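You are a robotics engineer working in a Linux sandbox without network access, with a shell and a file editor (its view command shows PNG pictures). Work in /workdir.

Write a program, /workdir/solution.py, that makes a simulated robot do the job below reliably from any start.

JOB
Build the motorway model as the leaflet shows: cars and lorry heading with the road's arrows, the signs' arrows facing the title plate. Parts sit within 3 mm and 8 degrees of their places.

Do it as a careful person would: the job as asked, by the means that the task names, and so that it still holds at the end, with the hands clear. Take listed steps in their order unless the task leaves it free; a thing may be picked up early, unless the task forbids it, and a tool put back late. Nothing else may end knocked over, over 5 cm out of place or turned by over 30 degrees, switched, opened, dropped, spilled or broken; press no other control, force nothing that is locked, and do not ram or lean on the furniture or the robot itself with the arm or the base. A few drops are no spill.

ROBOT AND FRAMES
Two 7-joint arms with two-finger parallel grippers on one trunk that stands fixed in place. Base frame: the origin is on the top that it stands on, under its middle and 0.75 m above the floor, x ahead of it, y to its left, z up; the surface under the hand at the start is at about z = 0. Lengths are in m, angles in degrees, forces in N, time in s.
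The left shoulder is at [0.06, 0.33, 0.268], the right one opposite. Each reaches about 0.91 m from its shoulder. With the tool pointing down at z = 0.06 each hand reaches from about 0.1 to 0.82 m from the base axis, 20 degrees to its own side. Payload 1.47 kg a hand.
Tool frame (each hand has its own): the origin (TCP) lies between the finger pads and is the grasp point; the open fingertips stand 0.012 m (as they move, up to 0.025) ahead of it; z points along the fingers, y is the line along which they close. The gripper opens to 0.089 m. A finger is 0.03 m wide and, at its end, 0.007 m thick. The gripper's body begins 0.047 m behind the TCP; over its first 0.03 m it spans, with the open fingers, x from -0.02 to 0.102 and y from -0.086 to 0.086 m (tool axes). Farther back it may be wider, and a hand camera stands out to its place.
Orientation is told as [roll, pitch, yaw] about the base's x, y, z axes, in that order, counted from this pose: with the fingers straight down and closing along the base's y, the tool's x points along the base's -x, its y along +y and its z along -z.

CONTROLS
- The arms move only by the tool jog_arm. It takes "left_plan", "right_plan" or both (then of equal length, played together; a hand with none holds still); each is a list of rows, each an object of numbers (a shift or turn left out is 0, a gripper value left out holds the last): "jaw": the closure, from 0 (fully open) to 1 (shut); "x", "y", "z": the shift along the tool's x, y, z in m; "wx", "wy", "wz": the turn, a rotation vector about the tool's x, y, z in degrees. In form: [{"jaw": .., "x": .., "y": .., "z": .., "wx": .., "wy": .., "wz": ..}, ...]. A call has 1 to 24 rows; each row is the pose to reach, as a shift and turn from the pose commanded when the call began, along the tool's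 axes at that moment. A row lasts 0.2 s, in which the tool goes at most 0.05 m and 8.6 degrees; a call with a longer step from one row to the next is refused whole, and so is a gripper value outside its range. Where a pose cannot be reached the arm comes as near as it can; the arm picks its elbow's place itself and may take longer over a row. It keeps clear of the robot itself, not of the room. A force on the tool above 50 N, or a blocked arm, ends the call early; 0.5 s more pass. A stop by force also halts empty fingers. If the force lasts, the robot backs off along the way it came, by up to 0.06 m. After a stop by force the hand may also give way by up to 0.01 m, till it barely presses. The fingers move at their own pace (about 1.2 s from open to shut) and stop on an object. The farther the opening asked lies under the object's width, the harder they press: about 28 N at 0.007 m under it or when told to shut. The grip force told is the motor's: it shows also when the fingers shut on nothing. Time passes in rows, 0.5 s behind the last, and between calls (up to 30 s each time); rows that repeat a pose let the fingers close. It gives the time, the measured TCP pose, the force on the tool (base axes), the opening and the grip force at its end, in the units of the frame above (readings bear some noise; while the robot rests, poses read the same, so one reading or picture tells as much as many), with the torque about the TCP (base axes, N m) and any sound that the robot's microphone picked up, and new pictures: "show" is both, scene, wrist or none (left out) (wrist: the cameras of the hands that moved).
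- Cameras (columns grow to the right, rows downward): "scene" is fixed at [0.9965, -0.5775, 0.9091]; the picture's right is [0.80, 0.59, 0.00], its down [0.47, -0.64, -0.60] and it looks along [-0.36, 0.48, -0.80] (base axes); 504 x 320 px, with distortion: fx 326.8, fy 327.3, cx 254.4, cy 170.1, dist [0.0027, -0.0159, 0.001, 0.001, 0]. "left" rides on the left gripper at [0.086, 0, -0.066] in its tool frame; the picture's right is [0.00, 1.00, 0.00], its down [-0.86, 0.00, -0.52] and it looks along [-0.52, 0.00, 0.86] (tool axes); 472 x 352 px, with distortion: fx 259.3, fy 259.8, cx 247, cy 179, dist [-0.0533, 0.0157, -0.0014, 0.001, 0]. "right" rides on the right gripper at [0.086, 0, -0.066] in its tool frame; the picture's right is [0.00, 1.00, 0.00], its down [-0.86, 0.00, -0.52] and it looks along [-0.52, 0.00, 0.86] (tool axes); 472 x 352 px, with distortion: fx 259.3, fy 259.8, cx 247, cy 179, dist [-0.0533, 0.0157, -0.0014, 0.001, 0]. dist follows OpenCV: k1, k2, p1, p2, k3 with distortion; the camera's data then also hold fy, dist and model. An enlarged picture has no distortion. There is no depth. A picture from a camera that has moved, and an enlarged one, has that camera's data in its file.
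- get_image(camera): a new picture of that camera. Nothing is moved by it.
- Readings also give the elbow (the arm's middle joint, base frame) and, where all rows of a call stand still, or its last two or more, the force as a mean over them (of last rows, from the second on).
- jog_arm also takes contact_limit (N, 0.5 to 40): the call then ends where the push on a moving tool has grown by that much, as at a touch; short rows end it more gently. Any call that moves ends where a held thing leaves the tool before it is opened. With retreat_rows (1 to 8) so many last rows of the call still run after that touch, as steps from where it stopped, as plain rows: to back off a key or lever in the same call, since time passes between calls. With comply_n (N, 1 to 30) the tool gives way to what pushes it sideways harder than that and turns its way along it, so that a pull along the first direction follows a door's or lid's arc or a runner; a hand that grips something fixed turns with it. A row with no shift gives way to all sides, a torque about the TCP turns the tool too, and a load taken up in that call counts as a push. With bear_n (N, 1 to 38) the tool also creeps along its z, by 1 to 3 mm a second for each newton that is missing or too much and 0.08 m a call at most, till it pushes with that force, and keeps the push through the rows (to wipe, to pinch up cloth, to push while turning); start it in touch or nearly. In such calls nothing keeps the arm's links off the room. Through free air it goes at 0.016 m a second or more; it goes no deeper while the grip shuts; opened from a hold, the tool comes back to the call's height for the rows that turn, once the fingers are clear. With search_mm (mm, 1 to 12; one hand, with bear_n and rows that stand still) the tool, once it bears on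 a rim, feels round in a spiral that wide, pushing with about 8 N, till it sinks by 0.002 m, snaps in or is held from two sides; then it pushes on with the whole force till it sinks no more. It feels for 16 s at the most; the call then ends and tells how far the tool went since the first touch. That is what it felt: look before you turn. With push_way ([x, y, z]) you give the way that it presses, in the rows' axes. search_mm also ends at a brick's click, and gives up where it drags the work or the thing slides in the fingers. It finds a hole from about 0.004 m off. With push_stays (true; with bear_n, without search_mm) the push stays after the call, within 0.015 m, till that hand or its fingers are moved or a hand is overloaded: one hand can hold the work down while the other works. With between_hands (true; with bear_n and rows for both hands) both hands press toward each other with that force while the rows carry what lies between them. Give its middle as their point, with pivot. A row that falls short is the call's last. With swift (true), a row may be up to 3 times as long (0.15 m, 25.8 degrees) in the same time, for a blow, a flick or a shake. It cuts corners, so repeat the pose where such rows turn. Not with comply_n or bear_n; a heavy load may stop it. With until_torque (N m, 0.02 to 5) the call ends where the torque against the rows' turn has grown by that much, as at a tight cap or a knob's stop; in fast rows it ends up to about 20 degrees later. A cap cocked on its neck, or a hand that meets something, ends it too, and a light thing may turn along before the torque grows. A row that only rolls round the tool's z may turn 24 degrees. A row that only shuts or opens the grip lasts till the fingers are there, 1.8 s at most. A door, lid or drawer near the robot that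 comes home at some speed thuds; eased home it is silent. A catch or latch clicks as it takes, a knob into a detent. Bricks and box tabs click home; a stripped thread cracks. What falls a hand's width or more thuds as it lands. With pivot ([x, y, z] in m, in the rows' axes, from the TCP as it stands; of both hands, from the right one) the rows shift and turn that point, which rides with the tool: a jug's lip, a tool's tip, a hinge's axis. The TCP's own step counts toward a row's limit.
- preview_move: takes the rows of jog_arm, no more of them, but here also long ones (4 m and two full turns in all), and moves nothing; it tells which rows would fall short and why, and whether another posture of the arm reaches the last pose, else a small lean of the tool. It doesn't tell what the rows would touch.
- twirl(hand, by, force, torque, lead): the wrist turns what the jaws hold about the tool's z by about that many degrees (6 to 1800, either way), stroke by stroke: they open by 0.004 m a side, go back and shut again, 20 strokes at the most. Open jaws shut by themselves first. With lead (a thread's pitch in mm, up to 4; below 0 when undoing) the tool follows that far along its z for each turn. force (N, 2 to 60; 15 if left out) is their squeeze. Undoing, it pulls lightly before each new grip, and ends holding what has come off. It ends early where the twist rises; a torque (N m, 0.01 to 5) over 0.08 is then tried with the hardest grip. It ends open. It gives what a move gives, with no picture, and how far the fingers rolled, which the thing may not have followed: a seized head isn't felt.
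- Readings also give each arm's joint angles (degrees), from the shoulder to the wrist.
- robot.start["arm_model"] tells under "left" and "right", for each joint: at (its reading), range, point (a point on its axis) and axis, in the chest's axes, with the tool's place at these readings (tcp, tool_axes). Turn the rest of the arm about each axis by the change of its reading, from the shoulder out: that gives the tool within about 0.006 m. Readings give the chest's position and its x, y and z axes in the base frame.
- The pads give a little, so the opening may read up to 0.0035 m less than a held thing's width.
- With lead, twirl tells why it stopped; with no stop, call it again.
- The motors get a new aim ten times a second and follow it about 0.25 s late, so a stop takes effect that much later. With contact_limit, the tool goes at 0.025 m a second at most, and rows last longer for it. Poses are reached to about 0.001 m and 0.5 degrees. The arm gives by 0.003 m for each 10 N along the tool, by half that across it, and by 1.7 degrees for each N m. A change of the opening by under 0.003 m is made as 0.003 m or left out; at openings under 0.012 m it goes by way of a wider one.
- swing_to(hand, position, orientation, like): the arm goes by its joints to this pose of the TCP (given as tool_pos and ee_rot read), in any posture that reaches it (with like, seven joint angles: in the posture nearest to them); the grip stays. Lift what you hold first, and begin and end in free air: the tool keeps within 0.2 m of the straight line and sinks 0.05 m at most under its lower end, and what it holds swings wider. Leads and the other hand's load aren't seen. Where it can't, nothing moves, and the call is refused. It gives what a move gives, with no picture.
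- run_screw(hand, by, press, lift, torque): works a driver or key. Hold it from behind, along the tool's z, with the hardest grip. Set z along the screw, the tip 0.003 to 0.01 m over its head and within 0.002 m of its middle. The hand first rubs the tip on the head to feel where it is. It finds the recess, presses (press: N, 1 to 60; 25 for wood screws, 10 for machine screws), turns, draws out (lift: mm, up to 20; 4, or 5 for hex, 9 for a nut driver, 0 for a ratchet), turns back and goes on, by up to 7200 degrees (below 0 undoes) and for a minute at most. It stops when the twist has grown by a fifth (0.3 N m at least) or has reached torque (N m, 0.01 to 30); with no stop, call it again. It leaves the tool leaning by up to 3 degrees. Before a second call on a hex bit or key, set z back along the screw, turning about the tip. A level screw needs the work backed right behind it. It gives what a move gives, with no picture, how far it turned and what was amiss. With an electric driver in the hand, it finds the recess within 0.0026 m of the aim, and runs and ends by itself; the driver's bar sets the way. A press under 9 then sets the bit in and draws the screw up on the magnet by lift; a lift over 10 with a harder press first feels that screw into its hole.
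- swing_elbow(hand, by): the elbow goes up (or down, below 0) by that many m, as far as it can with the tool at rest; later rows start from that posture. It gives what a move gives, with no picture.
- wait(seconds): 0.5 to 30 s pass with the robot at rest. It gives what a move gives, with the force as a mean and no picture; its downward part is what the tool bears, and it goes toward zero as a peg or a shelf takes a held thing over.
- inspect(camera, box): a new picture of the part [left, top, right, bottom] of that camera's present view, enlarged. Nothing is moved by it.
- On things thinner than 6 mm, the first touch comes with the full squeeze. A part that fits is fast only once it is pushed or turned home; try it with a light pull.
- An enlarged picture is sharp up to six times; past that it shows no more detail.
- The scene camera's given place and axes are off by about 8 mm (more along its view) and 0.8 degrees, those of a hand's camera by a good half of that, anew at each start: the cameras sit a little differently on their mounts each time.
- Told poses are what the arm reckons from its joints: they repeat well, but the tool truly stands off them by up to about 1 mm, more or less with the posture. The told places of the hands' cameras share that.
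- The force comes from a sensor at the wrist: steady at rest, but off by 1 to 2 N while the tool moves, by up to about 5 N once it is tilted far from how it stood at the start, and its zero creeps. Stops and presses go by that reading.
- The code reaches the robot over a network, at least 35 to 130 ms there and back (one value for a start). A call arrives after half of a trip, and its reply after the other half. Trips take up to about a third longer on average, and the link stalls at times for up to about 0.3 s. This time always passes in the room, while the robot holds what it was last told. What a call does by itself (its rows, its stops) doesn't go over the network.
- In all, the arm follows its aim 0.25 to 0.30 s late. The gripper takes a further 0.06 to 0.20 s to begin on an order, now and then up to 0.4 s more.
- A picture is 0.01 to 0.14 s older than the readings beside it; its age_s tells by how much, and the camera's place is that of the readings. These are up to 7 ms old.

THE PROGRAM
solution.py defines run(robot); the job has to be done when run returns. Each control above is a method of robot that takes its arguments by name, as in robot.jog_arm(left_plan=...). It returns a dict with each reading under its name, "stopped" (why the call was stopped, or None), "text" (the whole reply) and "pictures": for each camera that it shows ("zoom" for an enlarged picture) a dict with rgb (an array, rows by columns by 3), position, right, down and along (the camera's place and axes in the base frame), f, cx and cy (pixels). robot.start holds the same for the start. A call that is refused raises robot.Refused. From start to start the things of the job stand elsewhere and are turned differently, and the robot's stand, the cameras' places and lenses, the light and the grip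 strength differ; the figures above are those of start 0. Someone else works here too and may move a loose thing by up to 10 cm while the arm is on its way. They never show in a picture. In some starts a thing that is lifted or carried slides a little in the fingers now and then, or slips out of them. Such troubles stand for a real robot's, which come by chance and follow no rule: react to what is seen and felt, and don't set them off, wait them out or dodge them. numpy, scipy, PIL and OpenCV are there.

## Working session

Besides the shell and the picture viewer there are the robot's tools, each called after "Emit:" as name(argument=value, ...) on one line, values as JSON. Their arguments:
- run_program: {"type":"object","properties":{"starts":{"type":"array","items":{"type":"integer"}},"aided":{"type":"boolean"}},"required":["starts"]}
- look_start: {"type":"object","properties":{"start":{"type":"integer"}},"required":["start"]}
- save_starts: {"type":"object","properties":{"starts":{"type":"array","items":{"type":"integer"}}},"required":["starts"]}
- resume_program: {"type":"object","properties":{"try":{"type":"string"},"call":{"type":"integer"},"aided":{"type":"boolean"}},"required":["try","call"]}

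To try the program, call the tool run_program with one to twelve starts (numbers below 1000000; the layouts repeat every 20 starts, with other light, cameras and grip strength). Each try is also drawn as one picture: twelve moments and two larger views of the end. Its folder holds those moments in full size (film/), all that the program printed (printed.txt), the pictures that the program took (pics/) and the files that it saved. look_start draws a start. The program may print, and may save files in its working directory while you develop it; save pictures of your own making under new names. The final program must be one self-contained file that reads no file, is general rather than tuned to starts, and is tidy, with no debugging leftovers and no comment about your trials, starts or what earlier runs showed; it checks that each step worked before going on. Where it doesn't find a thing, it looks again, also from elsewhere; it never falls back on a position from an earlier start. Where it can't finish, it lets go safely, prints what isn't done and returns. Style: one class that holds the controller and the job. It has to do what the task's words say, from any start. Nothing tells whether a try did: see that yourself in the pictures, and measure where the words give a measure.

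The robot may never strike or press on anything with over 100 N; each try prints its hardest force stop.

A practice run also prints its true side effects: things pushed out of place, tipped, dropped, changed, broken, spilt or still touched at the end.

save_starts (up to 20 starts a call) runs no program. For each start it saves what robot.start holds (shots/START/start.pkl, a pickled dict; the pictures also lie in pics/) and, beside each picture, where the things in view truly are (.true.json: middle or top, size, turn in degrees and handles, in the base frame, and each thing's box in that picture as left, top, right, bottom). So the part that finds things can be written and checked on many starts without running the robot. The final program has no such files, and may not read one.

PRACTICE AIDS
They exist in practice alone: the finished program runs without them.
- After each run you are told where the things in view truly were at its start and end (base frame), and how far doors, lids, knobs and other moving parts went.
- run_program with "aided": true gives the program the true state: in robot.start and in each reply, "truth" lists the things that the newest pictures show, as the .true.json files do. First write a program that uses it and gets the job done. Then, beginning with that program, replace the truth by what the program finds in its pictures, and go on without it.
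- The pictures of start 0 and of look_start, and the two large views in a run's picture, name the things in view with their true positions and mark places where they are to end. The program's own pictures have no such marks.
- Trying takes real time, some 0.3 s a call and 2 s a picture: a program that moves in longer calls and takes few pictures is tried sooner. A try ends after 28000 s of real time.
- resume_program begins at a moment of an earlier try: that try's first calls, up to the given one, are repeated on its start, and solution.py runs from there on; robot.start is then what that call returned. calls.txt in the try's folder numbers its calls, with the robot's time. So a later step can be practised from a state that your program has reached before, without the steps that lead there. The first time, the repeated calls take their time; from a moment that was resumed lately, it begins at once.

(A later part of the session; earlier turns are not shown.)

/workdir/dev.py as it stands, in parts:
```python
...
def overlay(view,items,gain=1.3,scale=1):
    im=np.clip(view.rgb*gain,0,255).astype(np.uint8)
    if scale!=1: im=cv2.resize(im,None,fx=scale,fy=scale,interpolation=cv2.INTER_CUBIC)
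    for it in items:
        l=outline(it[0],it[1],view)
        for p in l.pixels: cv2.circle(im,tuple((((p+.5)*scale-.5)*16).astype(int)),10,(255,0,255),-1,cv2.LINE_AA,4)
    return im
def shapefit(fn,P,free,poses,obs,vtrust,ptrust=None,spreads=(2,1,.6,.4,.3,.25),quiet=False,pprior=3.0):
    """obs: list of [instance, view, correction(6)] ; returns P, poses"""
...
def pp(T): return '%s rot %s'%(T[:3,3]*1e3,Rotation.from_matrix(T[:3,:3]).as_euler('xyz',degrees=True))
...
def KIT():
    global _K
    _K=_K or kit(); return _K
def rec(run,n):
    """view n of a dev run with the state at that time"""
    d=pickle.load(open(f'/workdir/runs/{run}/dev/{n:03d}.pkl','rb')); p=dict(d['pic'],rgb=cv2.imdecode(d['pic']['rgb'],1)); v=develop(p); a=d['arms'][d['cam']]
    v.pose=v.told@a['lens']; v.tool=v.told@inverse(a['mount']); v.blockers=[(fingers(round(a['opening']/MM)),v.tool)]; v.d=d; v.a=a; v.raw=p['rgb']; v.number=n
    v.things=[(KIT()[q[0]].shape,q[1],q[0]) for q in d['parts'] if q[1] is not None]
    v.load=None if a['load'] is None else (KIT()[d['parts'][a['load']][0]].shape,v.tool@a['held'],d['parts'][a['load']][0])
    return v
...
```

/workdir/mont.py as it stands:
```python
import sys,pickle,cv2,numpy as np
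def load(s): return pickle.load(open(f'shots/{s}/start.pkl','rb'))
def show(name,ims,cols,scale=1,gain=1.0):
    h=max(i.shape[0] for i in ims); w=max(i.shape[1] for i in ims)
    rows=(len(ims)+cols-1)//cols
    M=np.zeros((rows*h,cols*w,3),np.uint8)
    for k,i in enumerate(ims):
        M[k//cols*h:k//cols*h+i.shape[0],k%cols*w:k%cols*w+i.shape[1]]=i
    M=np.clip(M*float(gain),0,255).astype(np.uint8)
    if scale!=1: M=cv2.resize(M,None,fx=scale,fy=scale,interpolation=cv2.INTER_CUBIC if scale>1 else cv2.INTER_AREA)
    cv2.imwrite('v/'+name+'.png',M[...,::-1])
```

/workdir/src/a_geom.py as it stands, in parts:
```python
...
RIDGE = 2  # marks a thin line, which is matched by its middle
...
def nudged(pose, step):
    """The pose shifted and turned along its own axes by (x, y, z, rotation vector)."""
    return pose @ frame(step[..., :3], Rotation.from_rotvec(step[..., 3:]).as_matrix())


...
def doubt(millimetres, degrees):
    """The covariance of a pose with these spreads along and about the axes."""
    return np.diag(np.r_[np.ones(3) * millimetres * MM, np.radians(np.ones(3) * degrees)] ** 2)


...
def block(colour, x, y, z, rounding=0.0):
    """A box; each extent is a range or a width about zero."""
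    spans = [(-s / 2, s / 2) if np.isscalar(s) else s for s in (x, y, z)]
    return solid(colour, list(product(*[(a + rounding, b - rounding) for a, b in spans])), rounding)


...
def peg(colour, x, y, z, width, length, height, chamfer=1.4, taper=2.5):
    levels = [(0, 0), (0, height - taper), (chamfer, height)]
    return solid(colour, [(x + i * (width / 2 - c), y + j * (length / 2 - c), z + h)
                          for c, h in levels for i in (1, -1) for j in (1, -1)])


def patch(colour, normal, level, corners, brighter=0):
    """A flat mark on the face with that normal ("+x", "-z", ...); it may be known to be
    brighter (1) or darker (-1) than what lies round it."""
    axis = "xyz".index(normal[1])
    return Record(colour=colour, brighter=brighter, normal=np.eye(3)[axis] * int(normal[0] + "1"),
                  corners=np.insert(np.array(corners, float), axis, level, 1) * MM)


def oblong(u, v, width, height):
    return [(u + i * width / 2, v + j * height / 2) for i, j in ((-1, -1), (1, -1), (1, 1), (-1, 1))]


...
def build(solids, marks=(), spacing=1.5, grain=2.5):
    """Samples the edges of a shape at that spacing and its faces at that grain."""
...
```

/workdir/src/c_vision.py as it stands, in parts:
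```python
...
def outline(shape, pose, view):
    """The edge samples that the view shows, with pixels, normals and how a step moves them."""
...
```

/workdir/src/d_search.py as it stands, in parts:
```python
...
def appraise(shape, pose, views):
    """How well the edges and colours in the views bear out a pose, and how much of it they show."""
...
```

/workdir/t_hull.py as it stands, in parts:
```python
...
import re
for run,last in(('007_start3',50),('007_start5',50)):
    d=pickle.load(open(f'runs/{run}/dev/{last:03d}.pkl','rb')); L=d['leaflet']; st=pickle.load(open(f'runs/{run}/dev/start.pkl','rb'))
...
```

View /workdir/v/a.png

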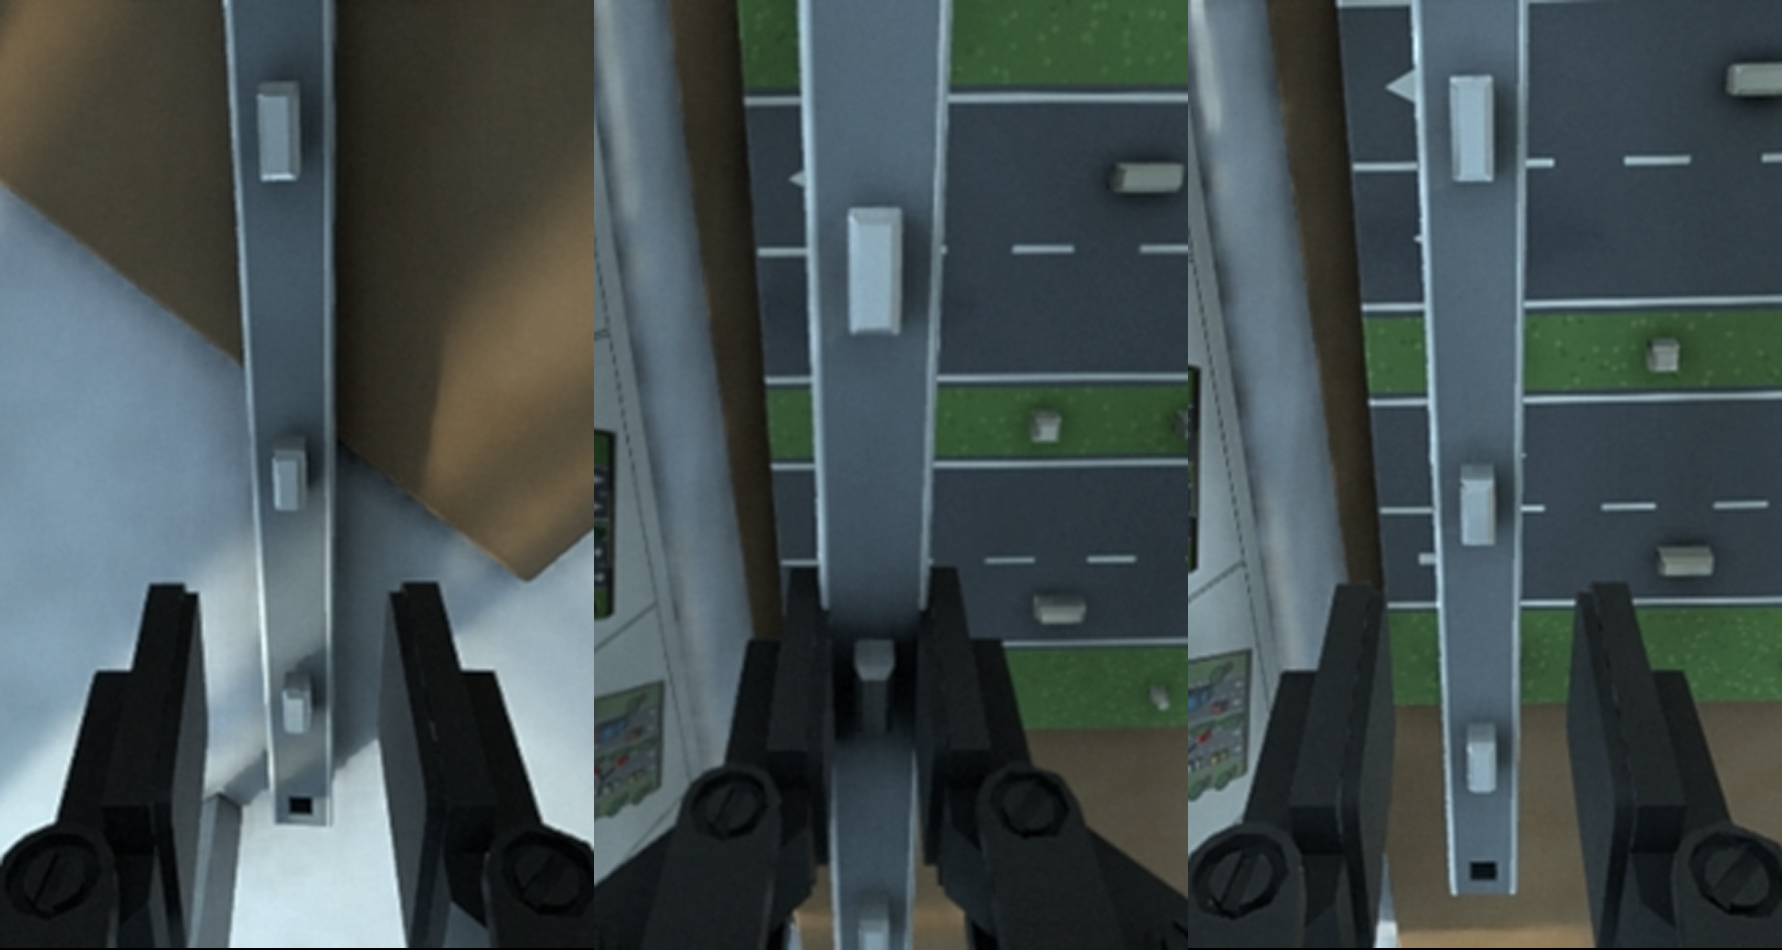

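View /workdir/v/b.png

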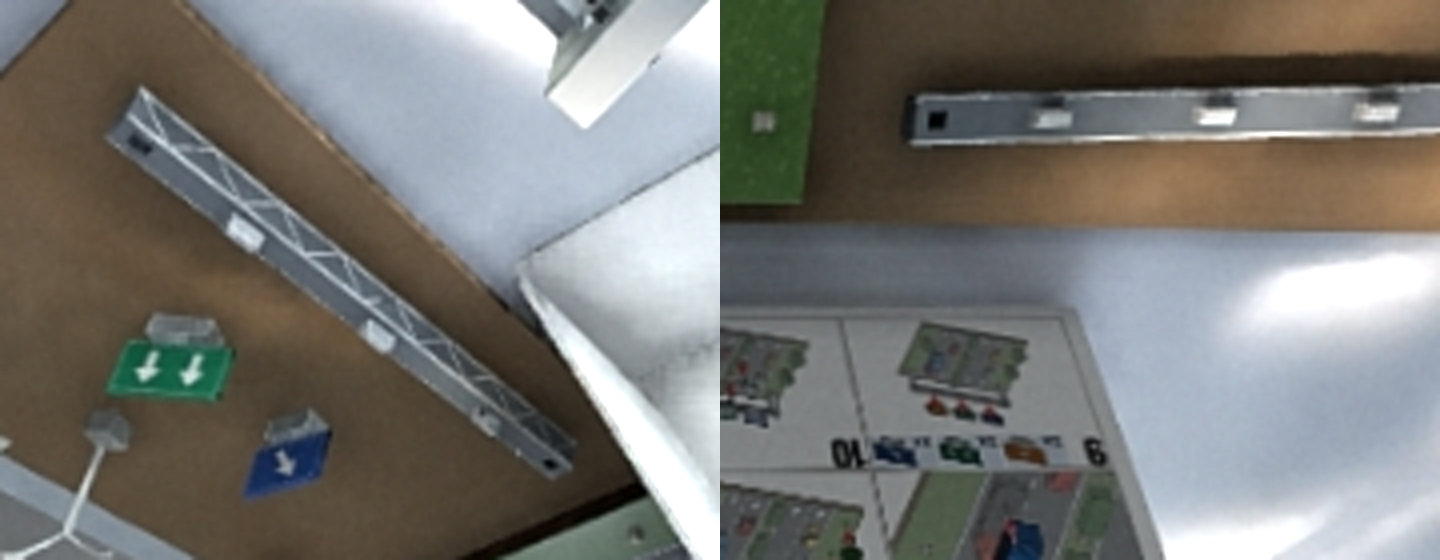

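```bash
cd /workdir; cat > t_beam2.py <<'E'
from dev import *
def mk(P):
    nodes=np.linspace(-P['n'],P['n'],17)
    braces=[patch("grey",side,s*7.8,[(nodes[k],P['b0']+(P['b1']-P['b0'])*(k%2)),(nodes[k+1],P['b1']-(P['b1']-P['b0'])*(k%2))],RIDGE) for s,side in((1,"+y"),(-1,"-y")) for k in range(16)]
    rails=[patch("grey","+z",18,[(-118,s*P['r']),(118,s*P['r'])],RIDGE) for s in(1,-1)]
    holes=[patch("dark",side,z,oblong(x,0,P['h'],P['h']),-1) for side,z in(("+z",18),("-z",0)) for x in(110,-110)]
    return build([block("grey",P['L'],P['W'],(P['z0'],18))]+[peg("grey",x,0,18,P['pl'],P['pw'],P['ph']) for x in(-P['px'],0,P['px'])],braces+holes+rails,2,3)
P=dict(n=119,b0=2,b1=17,r=7.4,h=6.7,L=238,W=16.4,z0=0,pl=14,pw=6,ph=8,px=66)
obs=[];poses={}
for run,at,ns in(('007_start3',34,range(2,69)),('007_start5',34,range(2,34))):
    v0=rec(run,at); poses[run]=[t[1] for t in v0.things if t[2]=='beam'][0]; S=mk(P)
    for n in ns:
        v=rec(run,n); v.pose=v.told@v0.d['arms'][v.d['cam']]['lens']; l=outline(S,poses[run],v)
        if len(l.index)>250 and np.median(l.gain)>750:
            if v.load: v.blockers.append(v.load[:2])
            obs.append([run,v,np.zeros(6)]); print(run,n,len(l.index),int(np.median(l.gain)))
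for n in(70,71):
    v=rec('007_start3',n); poses[n]=v.load[1] if v.load else [t[1] for t in v.things if t[2]=='beam'][0]; obs.append([n,v,np.zeros(6)])
Q,poses2=shapefit(mk,P,[k for k in P if k!='z0'],poses,obs,np.linalg.inv(doubt(.5,.15)),{k:np.linalg.inv(doubt(3,3)) for k in poses})
for k in poses: print(k,pp(poses[k]),'->',pp(poses2[k]))
S=mk(Q); S0=KIT()['beam'].shape
print([(o[1].number,round(appraise(S0,nudged(poses2[o[0]],o[2]),[o[1]]).score,2),round(appraise(S,nudged(poses2[o[0]],o[2]),[o[1]]).score,2),round(appraise(S,nudged(poses2[o[0]],o[2]),[o[1]]).colours,2)) for o in obs])
show('a',[overlay(o[1],[(S,nudged(poses2[o[0]],o[2]))],1.2,2.5)[:,400:850] for o in obs if o[1].number in(68,70,71)],3)
E
python3 t_beam2.py
```

```text
007_start3 17 681 841
007_start3 18 621 1134
007_start3 19 376 1046
007_start3 20 779 1026
007_start3 21 457 871
007_start3 22 446 807
007_start3 23 678 1107
007_start3 24 550 1095
007_start3 25 772 982
007_start3 26 342 1055
007_start3 64 267 1465
007_start3 66 504 1050
007_start3 68 569 1708
007_start5 6 309 983
007_start5 10 803 843
007_start5 11 642 988
007_start5 12 438 853
007_start5 13 540 1080
007_start5 15 367 1017Traceback (most recent call last):
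  File "/workdir/t_beam2.py", line 19, in <module>
    Q,poses2=shapefit(mk,P,[k for k in P if k!='z0'],poses,obs,np.linalg.inv(doubt(.5,.15)),{k:np.linalg.inv(doubt(3,3)) for k in poses})
             ~~~~~~~~^^^^^^^^^^^^^^^^^^^^^^^^^^^^^^^^^^^^^^^^^^^^^^^^^^^^^^^^^^^^^^^^^^^^^^^^^^^^^^^^^^^^^^^^^^^^^^^^^^^^^^^^^^^^^^^^^^^^
  File "/workdir/dev.py", line 32, in shapefit
    J[:,a]=(l.slope[:,:3]*d[l.index]).sum(1)+dr[l.index]*np.where(l.rim,l.gain,(l.slope[:,:3]*S.out[l.index]).sum(1))
                                                                  ^^^^^
AttributeError: 'types.SimpleNamespace' object has no attribute 'rim'
```

View /workdir/v/a.png

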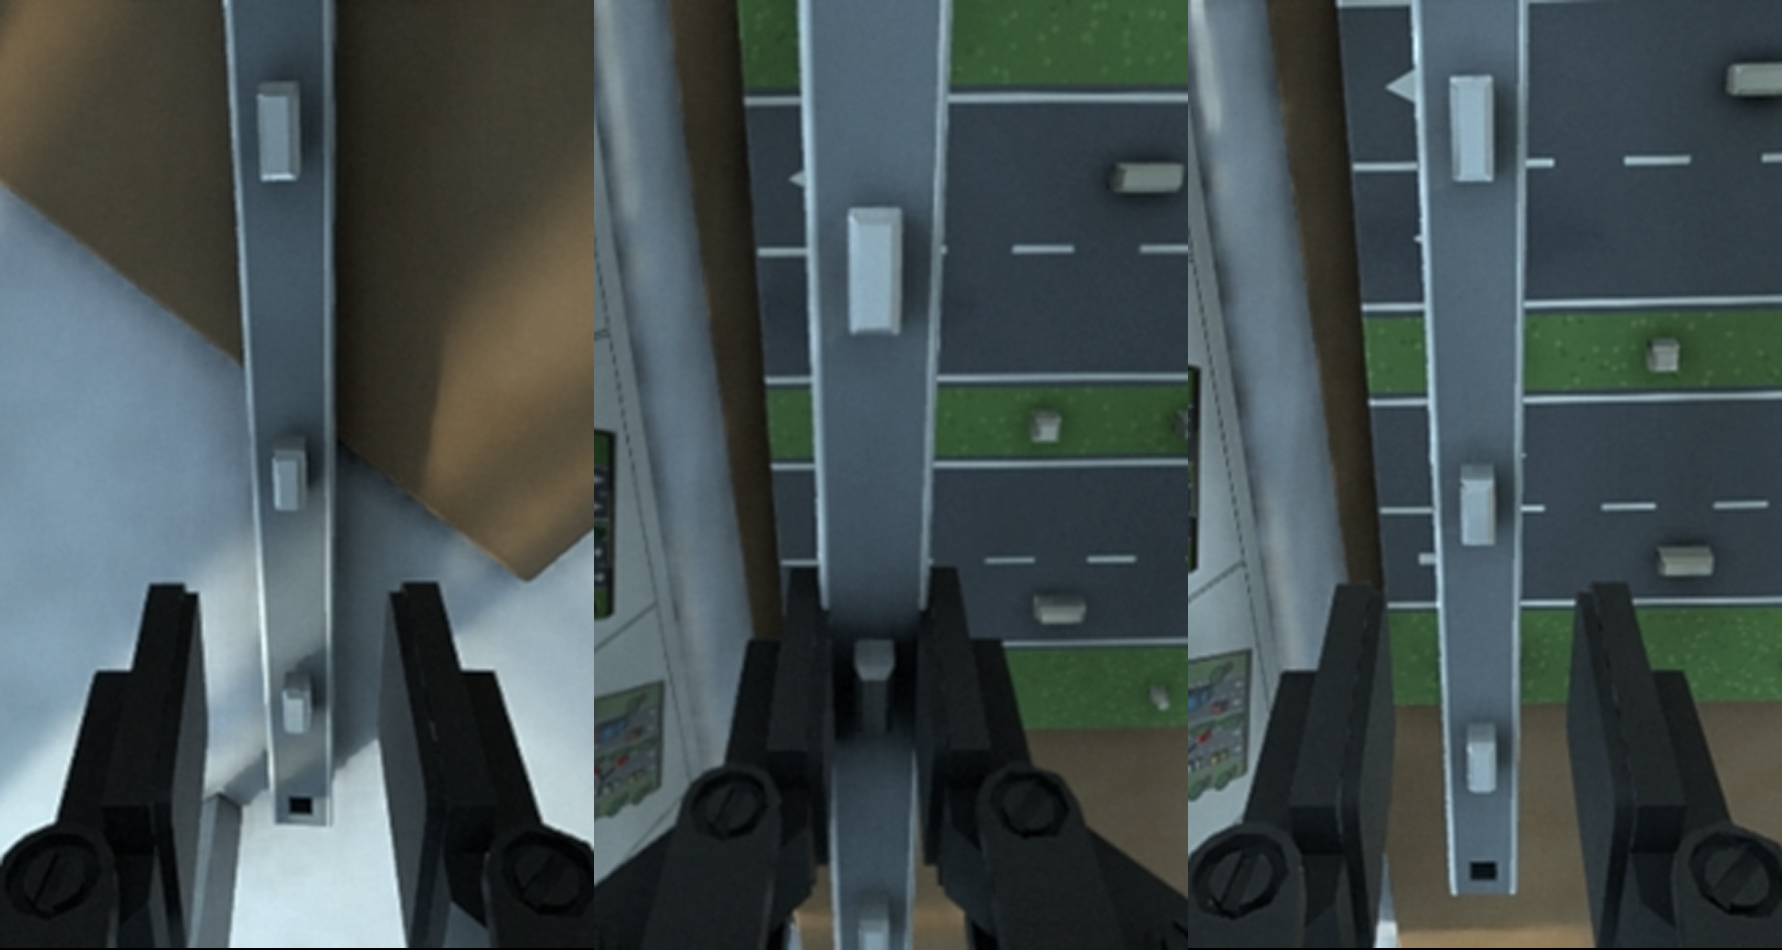

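```bash
cd /workdir && ls && wc -l src/* && cat src/a_geom.py src/b_shapes.py
```

```text
basefit0.pkl
basefit1.pkl
basefit2.pkl
cal.pkl
cl.py
colstat.pkl
colstat.py
dev.py
devcfg.py
errs.py
ex1.py
ex2.py
exlib.py
f3.txt
f4.txt
f5.txt
fake.py
fitbase.py
fitbase2.py
fitparts.py
fk
geo.py
leaves.pkl
mk.sh
mont.py
parts.pkl
pics
probe_tail.py
runs
shots
snap
solution.py
src
start0
t2.py
t3.py
t_arm.py
t_beam.py
t_beam2.py
t_big.py
t_car.py
t_hull.py
t_ik.py
t_leaf.py
t_mark.py
t_scene.py
t_search.py
t_sh.py
t_wrap.py
tail.py
truth.py
v
vw.py
  239 src/a_geom.py
  154 src/b_shapes.py
  158 src/c_vision.py
  221 src/d_search.py
  217 src/e_arms.py
  798 src/f_builder.py
 1787 total
"""Builds the motorway model of the leaflet with two arms.

Every part has a model of convex solids. Parts are found by matching these models to the
pictures of the hand cameras; grips and paths are chosen by testing a model of the gripper
against them. Lengths are in metres, except in the tables of shapes, which are in millimetres.
"""
from functools import lru_cache
from itertools import product
from types import SimpleNamespace as Record

import cv2
import numpy as np
from scipy.spatial import ConvexHull, cKDTree
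from scipy.spatial.transform import Rotation

MM = 1e-3
HANDS = ("left", "right")
RIDGE = 2  # marks a thin line, which is matched by its middle
HIDDEN = 3  # marks a patch of colour whose border is not matched
UP = np.array([0.0, 0.0, 1.0])


# ---------------------------------------------------------------- poses (4 x 4 matrices)

def unit(v):
    return v / np.maximum(np.linalg.norm(v, axis=-1, keepdims=True), 1e-12)


def frame(place=(0, 0, 0), axes=np.eye(3)):
    place, axes = np.asarray(place, float), np.asarray(axes, float)
    pose = np.zeros(np.broadcast_shapes(place.shape[:-1], axes.shape[:-2]) + (4, 4))
    pose[..., :3, :3], pose[..., :3, 3], pose[..., 3, 3] = axes, place, 1
    return pose


def shift(x=0.0, y=0.0, z=0.0):
    return frame((x, y, z))


def turn(axis, degrees):
    """Poses turned about x, y or z by one angle or many."""
    vector = np.multiply.outer(np.radians(degrees), np.eye(3)["xyz".index(axis)])
    return frame(axes=Rotation.from_rotvec(vector).as_matrix())


def inverse(pose):
    axes = np.swapaxes(pose[..., :3, :3], -1, -2)
    return frame(-(axes @ pose[..., :3, 3:])[..., 0], axes)


def carry(pose, points):
    return points @ np.swapaxes(pose[..., :3, :3], -1, -2) + pose[..., None, :3, 3]


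def nudged(pose, step):
    """The pose shifted and turned along its own axes by (x, y, z, rotation vector)."""
    return pose @ frame(step[..., :3], Rotation.from_rotvec(step[..., 3:]).as_matrix())


def offset(start, end):
    """The step that nudges one pose into another."""
    between = inverse(start) @ end
    turned = Rotation.from_matrix(between[..., :3, :3]).as_rotvec()
    return np.concatenate([between[..., :3, 3], turned], -1)


def adjoint(pose):
    """Maps a step along the axes of a pose to the same step along its parent's axes."""
    axes = pose[:3, :3]
    return np.block([[axes, np.cross(pose[:3, 3], axes.T).T], [np.zeros((3, 3)), axes]])


def doubt(millimetres, degrees):
    """The covariance of a pose with these spreads along and about the axes."""
    return np.diag(np.r_[np.ones(3) * millimetres * MM, np.radians(np.ones(3) * degrees)] ** 2)


def trust(millimetres, degrees, pose):
    """Weights of a guessed pose with these spreads along and about its parent's axes."""
    turned = adjoint(frame(axes=pose[:3, :3]))
    return turned.T @ np.linalg.inv(doubt(millimetres, degrees)) @ turned


def apart(start, end):
    """The distance and the angle (degrees) between poses."""
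    step = offset(start, end)
    return np.linalg.norm(step[..., :3], axis=-1), np.degrees(np.linalg.norm(step[..., 3:], axis=-1))


def heading(pose):
    return np.degrees(np.arctan2(pose[..., 1, 0], pose[..., 0, 0]))


def grid(centre, reach, step):
    """Level points a step apart that reach so far along x and y from the centre."""
    x, y = (np.arange(-(r // step), r // step + 1) * step for r in np.ones(2) * reach)
    return np.stack(np.meshgrid(x, y, 0), -1).reshape(-1, 3) + centre


# ---------------------------------------------------------------- shapes (millimetres)

def solid(colour, corners, rounding=0.0):
    """The hull of the corners, swollen by the rounding."""
    return Record(colour=colour, corners=np.array(corners, float) * MM, rounding=rounding * MM)


def block(colour, x, y, z, rounding=0.0):
    """A box; each extent is a range or a width about zero."""
    spans = [(-s / 2, s / 2) if np.isscalar(s) else s for s in (x, y, z)]
    return solid(colour, list(product(*[(a + rounding, b - rounding) for a, b in spans])), rounding)


def lathe(colour, profile, sides=16, at=(0, 0)):
    angles = np.arange(sides) * 2 * np.pi / sides
    return solid(colour, [(at[0] + r * np.cos(a), at[1] + r * np.sin(a), z)
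                          for r, z in profile for a in angles])


def rod(colour, start, end, radius):
    across = np.linalg.svd(np.subtract(end, start)[None])[2][1:] * 0.01
    return solid(colour, [np.add(p, s * a) for p in (start, end) for a in across for s in (1, -1)],
                 radius)


def peg(colour, x, y, z, width, length, height, chamfer=1.4, taper=2.5):
    levels = [(0, 0), (0, height - taper), (chamfer, height)]
    return solid(colour, [(x + i * (width / 2 - c), y + j * (length / 2 - c), z + h)
                          for c, h in levels for i in (1, -1) for j in (1, -1)])


def patch(colour, normal, level, corners, brighter=0):
    """A flat mark on the face with that normal ("+x", "-z", ...); it may be known to be
    brighter (1) or darker (-1) than what lies round it."""
    axis = "xyz".index(normal[1])
    return Record(colour=colour, brighter=brighter, normal=np.eye(3)[axis] * int(normal[0] + "1"),
                  corners=np.insert(np.array(corners, float), axis, level, 1) * MM)


def oblong(u, v, width, height):
    return [(u + i * width / 2, v + j * height / 2) for i, j in ((-1, -1), (1, -1), (1, 1), (-1, 1))]


def disc(u, v, radius):
    return [(u + radius * np.cos(a), v + radius * np.sin(a)) for a in np.arange(10) * np.pi / 5]


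def inside(planes, points, margin=0.0):
    return (points @ planes[:, :3].T + planes[:, 3]).max(-1) < margin


def hull_edges(body, hull):
    """The edges of a solid with the normals of the two faces that meet there."""
    for face, others in enumerate(hull.neighbors):
        for corner, other in enumerate(others):
            one, two = hull.equations[[face, other], :3]
            if face < other and one @ two < 0.9999:
                start, end = body.corners[np.delete(hull.simplices[face], corner)]
                sharp = one @ two < 0.85 and body.rounding < 1.1 * MM
                yield start, end, one, two, unit(one + two), body.rounding, sharp, 0


def patch_edges(mark):
    following = np.roll(mark.corners, -1, 0)
    sense = 1 if np.cross(mark.corners, following).sum(0) @ mark.normal >= 0 else -1
    for start, end in zip(mark.corners, following[:1] if len(following) == 2 else following):
        out = sense * unit(np.cross(end - start, mark.normal))
        yield start, end, mark.normal, mark.normal, out, 0.0, True, mark.brighter


def skin(body, hull, spacing):
    """Evenly spread points on a solid, with their normals."""
    corners = body.corners[hull.simplices]
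    sides = corners[:, 1:] - corners[:, :1]
    area = np.linalg.norm(np.cross(sides[:, 0], sides[:, 1]), axis=1) / 2
    weight = area + body.rounding * np.linalg.norm(sides, axis=2).max(1) / 2
    index = np.arange(max(int(weight.sum() / spacing ** 2), 4)) + 0.5
    face = np.searchsorted(np.cumsum(weight) / weight.sum(), index / len(index))
    mix = index[:, None] * [0.754878, 0.569840] % 1
    mix = np.where(mix.sum(1, keepdims=True) > 1, 1 - mix, mix)
    normals = hull.equations[face, :3]
    return corners[face, 0] + (mix[..., None] * sides[face]).sum(1) + body.rounding * normals, normals


def build(solids, marks=(), spacing=1.5, grain=2.5):
    """Samples the edges of a shape at that spacing and its faces at that grain."""
    hulls = [ConvexHull(body.corners) for body in solids]
    planes = [np.unique(hull.equations.round(7), axis=0) - [0, 0, 0, body.rounding]
              for body, hull in zip(solids, hulls)]
    edges = [(k, *edge) for k, pair in enumerate(zip(solids, hulls)) for edge in hull_edges(*pair)]
    edges += [(-1, *edge) for mark in marks if mark.brighter != HIDDEN for edge in patch_edges(mark)]
    owner, start, end, one, two, out, rounding, sharp, brighter = map(np.array, zip(*edges))
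    counts = np.round(np.linalg.norm(end - start, axis=1) / (spacing * MM) + 0.1).astype(int)
    edge = np.repeat(np.arange(len(edges)), counts)
    part_way = np.concatenate([(np.arange(n) + 0.5) / max(n, 1) for n in counts])[:, None]
    points, normals, colours = [], [], []
    for k, (body, hull) in enumerate(zip(solids, hulls)):
        spots, facing = skin(body, hull, grain * MM)
        bare = np.ones(len(spots), bool)
        for other in planes[:k] + planes[k + 1:]:
            bare &= ~inside(other, spots + 0.2 * MM * facing)
        paint = np.full(len(spots), body.colour, dtype="U8")
        for mark in (m for m in marks if len(m.corners) > 2):
            flat = np.abs(mark.normal) < 0.5
            border = (mark.corners[:, flat] / MM).astype(np.float32)
            near = (facing @ mark.normal > 0.9) & (np.abs((spots - mark.corners[0]) @ mark.normal) < MM)
            for i in np.flatnonzero(near):
                if cv2.pointPolygonTest(border, tuple(spots[i, flat] / MM), False) > 0:
                    paint[i] = mark.colour
        points.append(spots[bare]), normals.append(facing[bare]), colours.append(paint[bare])
    corners = np.concatenate([body.corners + body.rounding * way for body in solids
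                              for way in np.r_[np.eye(3), -np.eye(3)]])
    samples = start[edge] + part_way * (end - start)[edge]
    cloud = np.concatenate([samples + (rounding[:, None] * out)[edge], *points])
    return Record(
        planes=planes, corners=corners[ConvexHull(corners).vertices],
        box=np.array([[corners.min(0), corners.max(0)]]), size=np.ptp(corners, axis=0),
        middle=(corners.min(0) + corners.max(0)) / 2,
        cloud=cloud[np.unique(np.floor(cloud / (4 * MM)), axis=0, return_index=True)[1]],
        skin=np.concatenate(points), normals=np.concatenate(normals), paint=np.concatenate(colours),
        points=samples, along=unit(end - start)[edge], one=one[edge], two=two[edge], out=out[edge],
        rounding=rounding[edge], sharp=sharp[edge], brighter=brighter[edge], owner=owner[edge])


def middle_of(shape, pose):
    return carry(pose, shape.middle[None])[..., 0, :]


def resting(shape, turned):
    """The turned shape on the plane z = 0, its middle over the origin."""
    x, y, _ = middle_of(shape, turned)
    return shift(-x, -y, -carry(turned, shape.corners)[:, 2].min()) @ turned


def box_gap(points, boxes):
    """The distance of points from the nearest of some boxes, each given by two corners."""
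    points, nearest = np.moveaxis(points, -1, 0).astype(np.float32, order="C"), np.inf
    for low, high in boxes.astype(np.float32):
        nearest = np.minimum(nearest, sum((p - p.clip(a, b)) ** 2 for p, a, b in zip(points, low, high)))
    return np.sqrt(nearest)


# ---------------------------------------------------------------- the kit

# The leaflet's steps: each part's name, its place on the base (mm) and its turn there.
STEPS = [
    [("hedge", 0, y, 0, 0) for y in (96, 0, -96)],
    [("white car", -68, 35, 0, 180), ("yellow car", -68, -50, 0, 180), ("red car", 34, -45, 0, 0)],
    [("lorry", 68, 30, 0, 0)],
    [("container", 68, 16, 12, 0)],
    [("tree", x, y, 0, 0) for x, y in ((-110, -8), (-110, -98), (110, -70))],
    [("post", x, 100, 0, 0) for x in (110, -110)],
    [("beam", 0, 100, 64, 0)],
    [("blue sign", -66, 100, 82, 0), ("green sign", 0, 100, 82, 0), ("orange sign", 66, 100, 82, 0)],
    [("lamp", 0, y, 0, 0) for y in (48, -48)],
]
SIDES = ((1, "+x"), (-1, "-x"))


def car(colour):
    cabin = [(s * 7.7, y, z) for s in (1, -1)
             for y, z in ((9.65, 10.8), (-20.3, 10.8), (3.2, 16), (-18.25, 16))]
    return build([block(colour, 18, 44, (0, 10.8), 1.4), solid("dark", cabin),
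                  block(colour, 16.3, (-18.25, 3.2), (16, 17), 0.3)],
                 [patch("dark", side, s * 9.1, disc(y, 3.75, 3.75), -1)
                  for s, side in SIDES for y in (13.5, -13.5)])


def lorry():
    windows = [patch("dark", side, s * 12.3, oblong(38.6, 26.9, 9.5, 8), -1) for s, side in SIDES]
    return build([block("dark", 24, 92, (0, 12)), block("red", 24.2, (23, 46), (12, 36), 2.5),
                  peg("dark", 0, -14, 12, 6, 16, 8)],
                 windows + [patch("dark", "+y", 46.2, oblong(0, 27.3, 21, 9), -1)])


def tree():
    crown = [(17.2 * np.cos(a), 39.8 + 17 * np.sin(a)) for a in np.radians(np.arange(-75, 76, 30))]
    return build([lathe("brown", [(9.6, 0), (9.6, 8.8), (3.6, 14)]),
                  rod("brown", (0, 0, 12), (0, 0, 28), 3), lathe("green", crown, 12)])


def post():
    return build([block("grey", 22, 22, (0, 13), 1), block("grey", 12, 12, (11, 64), 1),
                  peg("grey", 0, 0, 64, 6, 6, 11, 1.2, 2)])


def beam():
    nodes = np.linspace(-119, 119, 17)
    braces = [patch("grey", side, s * 7.8, [(nodes[k], 2 + 15 * (k % 2)),
                                            (nodes[k + 1], 17 - 15 * (k % 2))], RIDGE)
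              for s, side in ((1, "+y"), (-1, "-y")) for k in range(16)]
    holes = [patch("dark", side, z, oblong(x, 0, 6.7, 6.7), -1)
             for side, z in (("+z", 18), ("-z", 0)) for x in (110, -110)]
    return build([block("grey", 238, 16.4, (0, 18))]
                 + [peg("grey", x, 0, 18, 14, 6, 8) for x in (-66, 0, 66)], braces + holes, 2, 3)


def sign(colour):
    return build([block("grey", 28, 15, (0, 12), 0.4), block(colour, 50, 3, (12, 42.3), 0.4)])


def lamp():
    arms = [rod("grey", (0, 0, 76), (x, 0, 88), 1.25) for x in (20, -20)]
    heads = [block("grey", x, 4.1, (87.5, 90), 0.8) for x in ((19.4, 29), (-29, -19.4))]
    return build([block("grey", 15, 15, (0, 14.7), 0.4), rod("grey", (0, 0, 13), (0, 0, 77), 1.8)]
                 + arms + heads, grain=2)


def base_pegs():
    return [lathe("grey", [(3, 0), (3, 5), (1.6, 8)], 12, (x, y)) if name == "tree" else
            peg("grey", x, y, 0, *((7, 7) if name in ("post", "lamp") else (6, 16)), 8)
            for step in STEPS for name, x, y, z, _ in step if z == 0]


def model_base(pegs):
    """The origin is the middle of its top; the title plate is on the side towards -y."""
    arrow = [(-2, -13.1), (2, -13.1), (2, 1.8), (6.8, 1.8), (0, 15.6), (-6.8, 1.8), (-2, 1.8)]
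    marks = [patch("road", "+z", 0, oblong(x, 0, 77, 260), HIDDEN) for x in (49.5, -49.5)]
    for s in (1, -1):
        marks += [patch("white", "+z", 0, [(s * x, -128), (s * x, 128)], RIDGE) for x in (14, 86)]
        marks += [patch("white", "+z", 0, [(s * 50, y - 7), (s * 50, y + 7)], RIDGE)
                  for y in range(121, -120, -34)]
        marks += [patch("white", "+z", 0, [(s * x + u, y + s * v) for u, v in arrow], 1)
                  for x, y in ((32, 100), (32, -100), (68, 105), (68, -105))]
    return build([block("grass", 260, 260, (-16, 0))] + pegs, marks, 2, 8)


def work_mat():
    return build([block("mat", 320, 880, (-6, 0))], (), 8, 20)


def leaflet():
    """The origin is the middle of the board's lower edge; y runs up its face."""
    lines = [[(x, 7), (x, 272)] for x in (-203, -102, 0, 102, 203)]
    lines += [[(-203, y), (203, y)] for y in (7, 95, 184, 272)]
    return build([block("white", 420, (0, 302), (-4, 0))],
                 [patch("dark", "+z", 0, line, -RIDGE) for line in lines]
                 + [patch("road", "+z", 0, oblong(152.5, 45, 69, 70), -1)], 6, 15)


def kind(shape, folds, lying, holds, alike=(), mark=None, tips=None, peg_height=8):
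    """A kind of part.

    folds: how many ways round it fits its place (12 for a round one).
    lying: the turns by which it may lie, besides standing.
    holds: for each pair of faces to grip, the axis across them, their distance, their extents
        along the other two axes, and a cost.
    alike: turns that leave its outline much the same.
    mark: a face, its level and a line across what tells the turns apart: a socket or an arrow.
    tips: the axis about which it falls upright by itself when it is let go leaning."""
    about = frame(shape.middle)
    leans = [turn(tips, angle) for angle in (25, -25)] if tips else []
    return Record(
        shape=shape, folds=folds, turns=turn("z", np.arange(folds) * 360 / folds), holds=holds,
        rests=[resting(shape, turn(*way)) for way in [("z", 0), *lying]],
        sweeps=[360 // folds * (folds < 12)] + [360] * len(lying),
        leans=[resting(shape, lean) for lean in leans],
        alike=[about @ turn(*way) @ inverse(about) for way in [("z", 0), *alike]],
        mark=mark and patch("dark", *mark), peg_height=peg_height * MM, grips=None)


def kit():
    sides = [("y", 90), ("y", -90), ("y", 180)]
    socket = ("-z", 0, [(0, -21), (0, 21)])
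    kinds = {
        "hedge": kind(build([block("green", 16, 56, (0, 16), 2)]), 2, sides[::2],
                      [("x", 16, (-20, 20), (2, 14), 0), ("y", 56, (-6, 6), (2, 14), 1)],
                      sides, socket, "y"),
        "lorry": kind(lorry(), 1, sides[:2] + [("x", 160)],
                      [("x", 24, (-20, 30), (0, 12), 0), ("x", 24, (25, 44), (12, 34), 0),
                       ("z", 36, (-10, 10), (25, 44), 1)], tips="y"),
        "container": kind(build([block("blue", 23.1, 61, (0, 25.9))]), 2, sides[::2] + [("x", 90)],
                          [("x", 23, (-20, 20), (0, 26), 0), ("y", 61, (-11, 11), (0, 26), 0.5)],
                          sides, socket, "y"),
        "tree": kind(tree(), 12, [("y", 78)], [("x", 34, (-4, 4), (36, 44), 0)]),
        "post": kind(post(), 4, [("y", 96)],
                     [("x", 12, (-5, 5), (16, 62), 0), ("z", 75, (-2, 2), (-2, 2), 2)]),
        "beam": kind(beam(), 2, [("x", 90)],
                     [("y", 16, (-45, 45), (0, 18), 0), ("z", 18, (12, 54), (-7, 7), 2)],
                     tips="x", peg_height=11),
        "lamp": kind(lamp(), 2, [("x", 93)],
                     [("y", 3.6, (-1, 1), (48, 86), 0), ("x", 3.6, (-1, 1), (20, 70), 1),
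                      ("x", 15, (-7, 7), (0, 14), 1)]),
    }
    for colour in ("white", "yellow", "red"):
        kinds[colour + " car"] = kind(
            car(colour), 1, sides, [("x", 18, (-18, 18), (1.4, 9.4), 0), ("y", 44, (-7, 7), (1.4, 9.4), 1)],
            [("z", 180), ("y", 180), ("x", 180)], tips="y")
    for name, colour in (("blue", "blue"), ("green", "teal"), ("orange", "orange")):
        kinds[name + " sign"] = kind(
            sign(colour), 1, [("x", 101)],
            [("y", 3, (-20, 20), (15, 42), 0), ("x", 50, (-1, 1), (13, 42), 1.5)],
            [("z", 180)], ("-y", -1.5, [(-20, 28), (20, 28)]))
    return kinds
```

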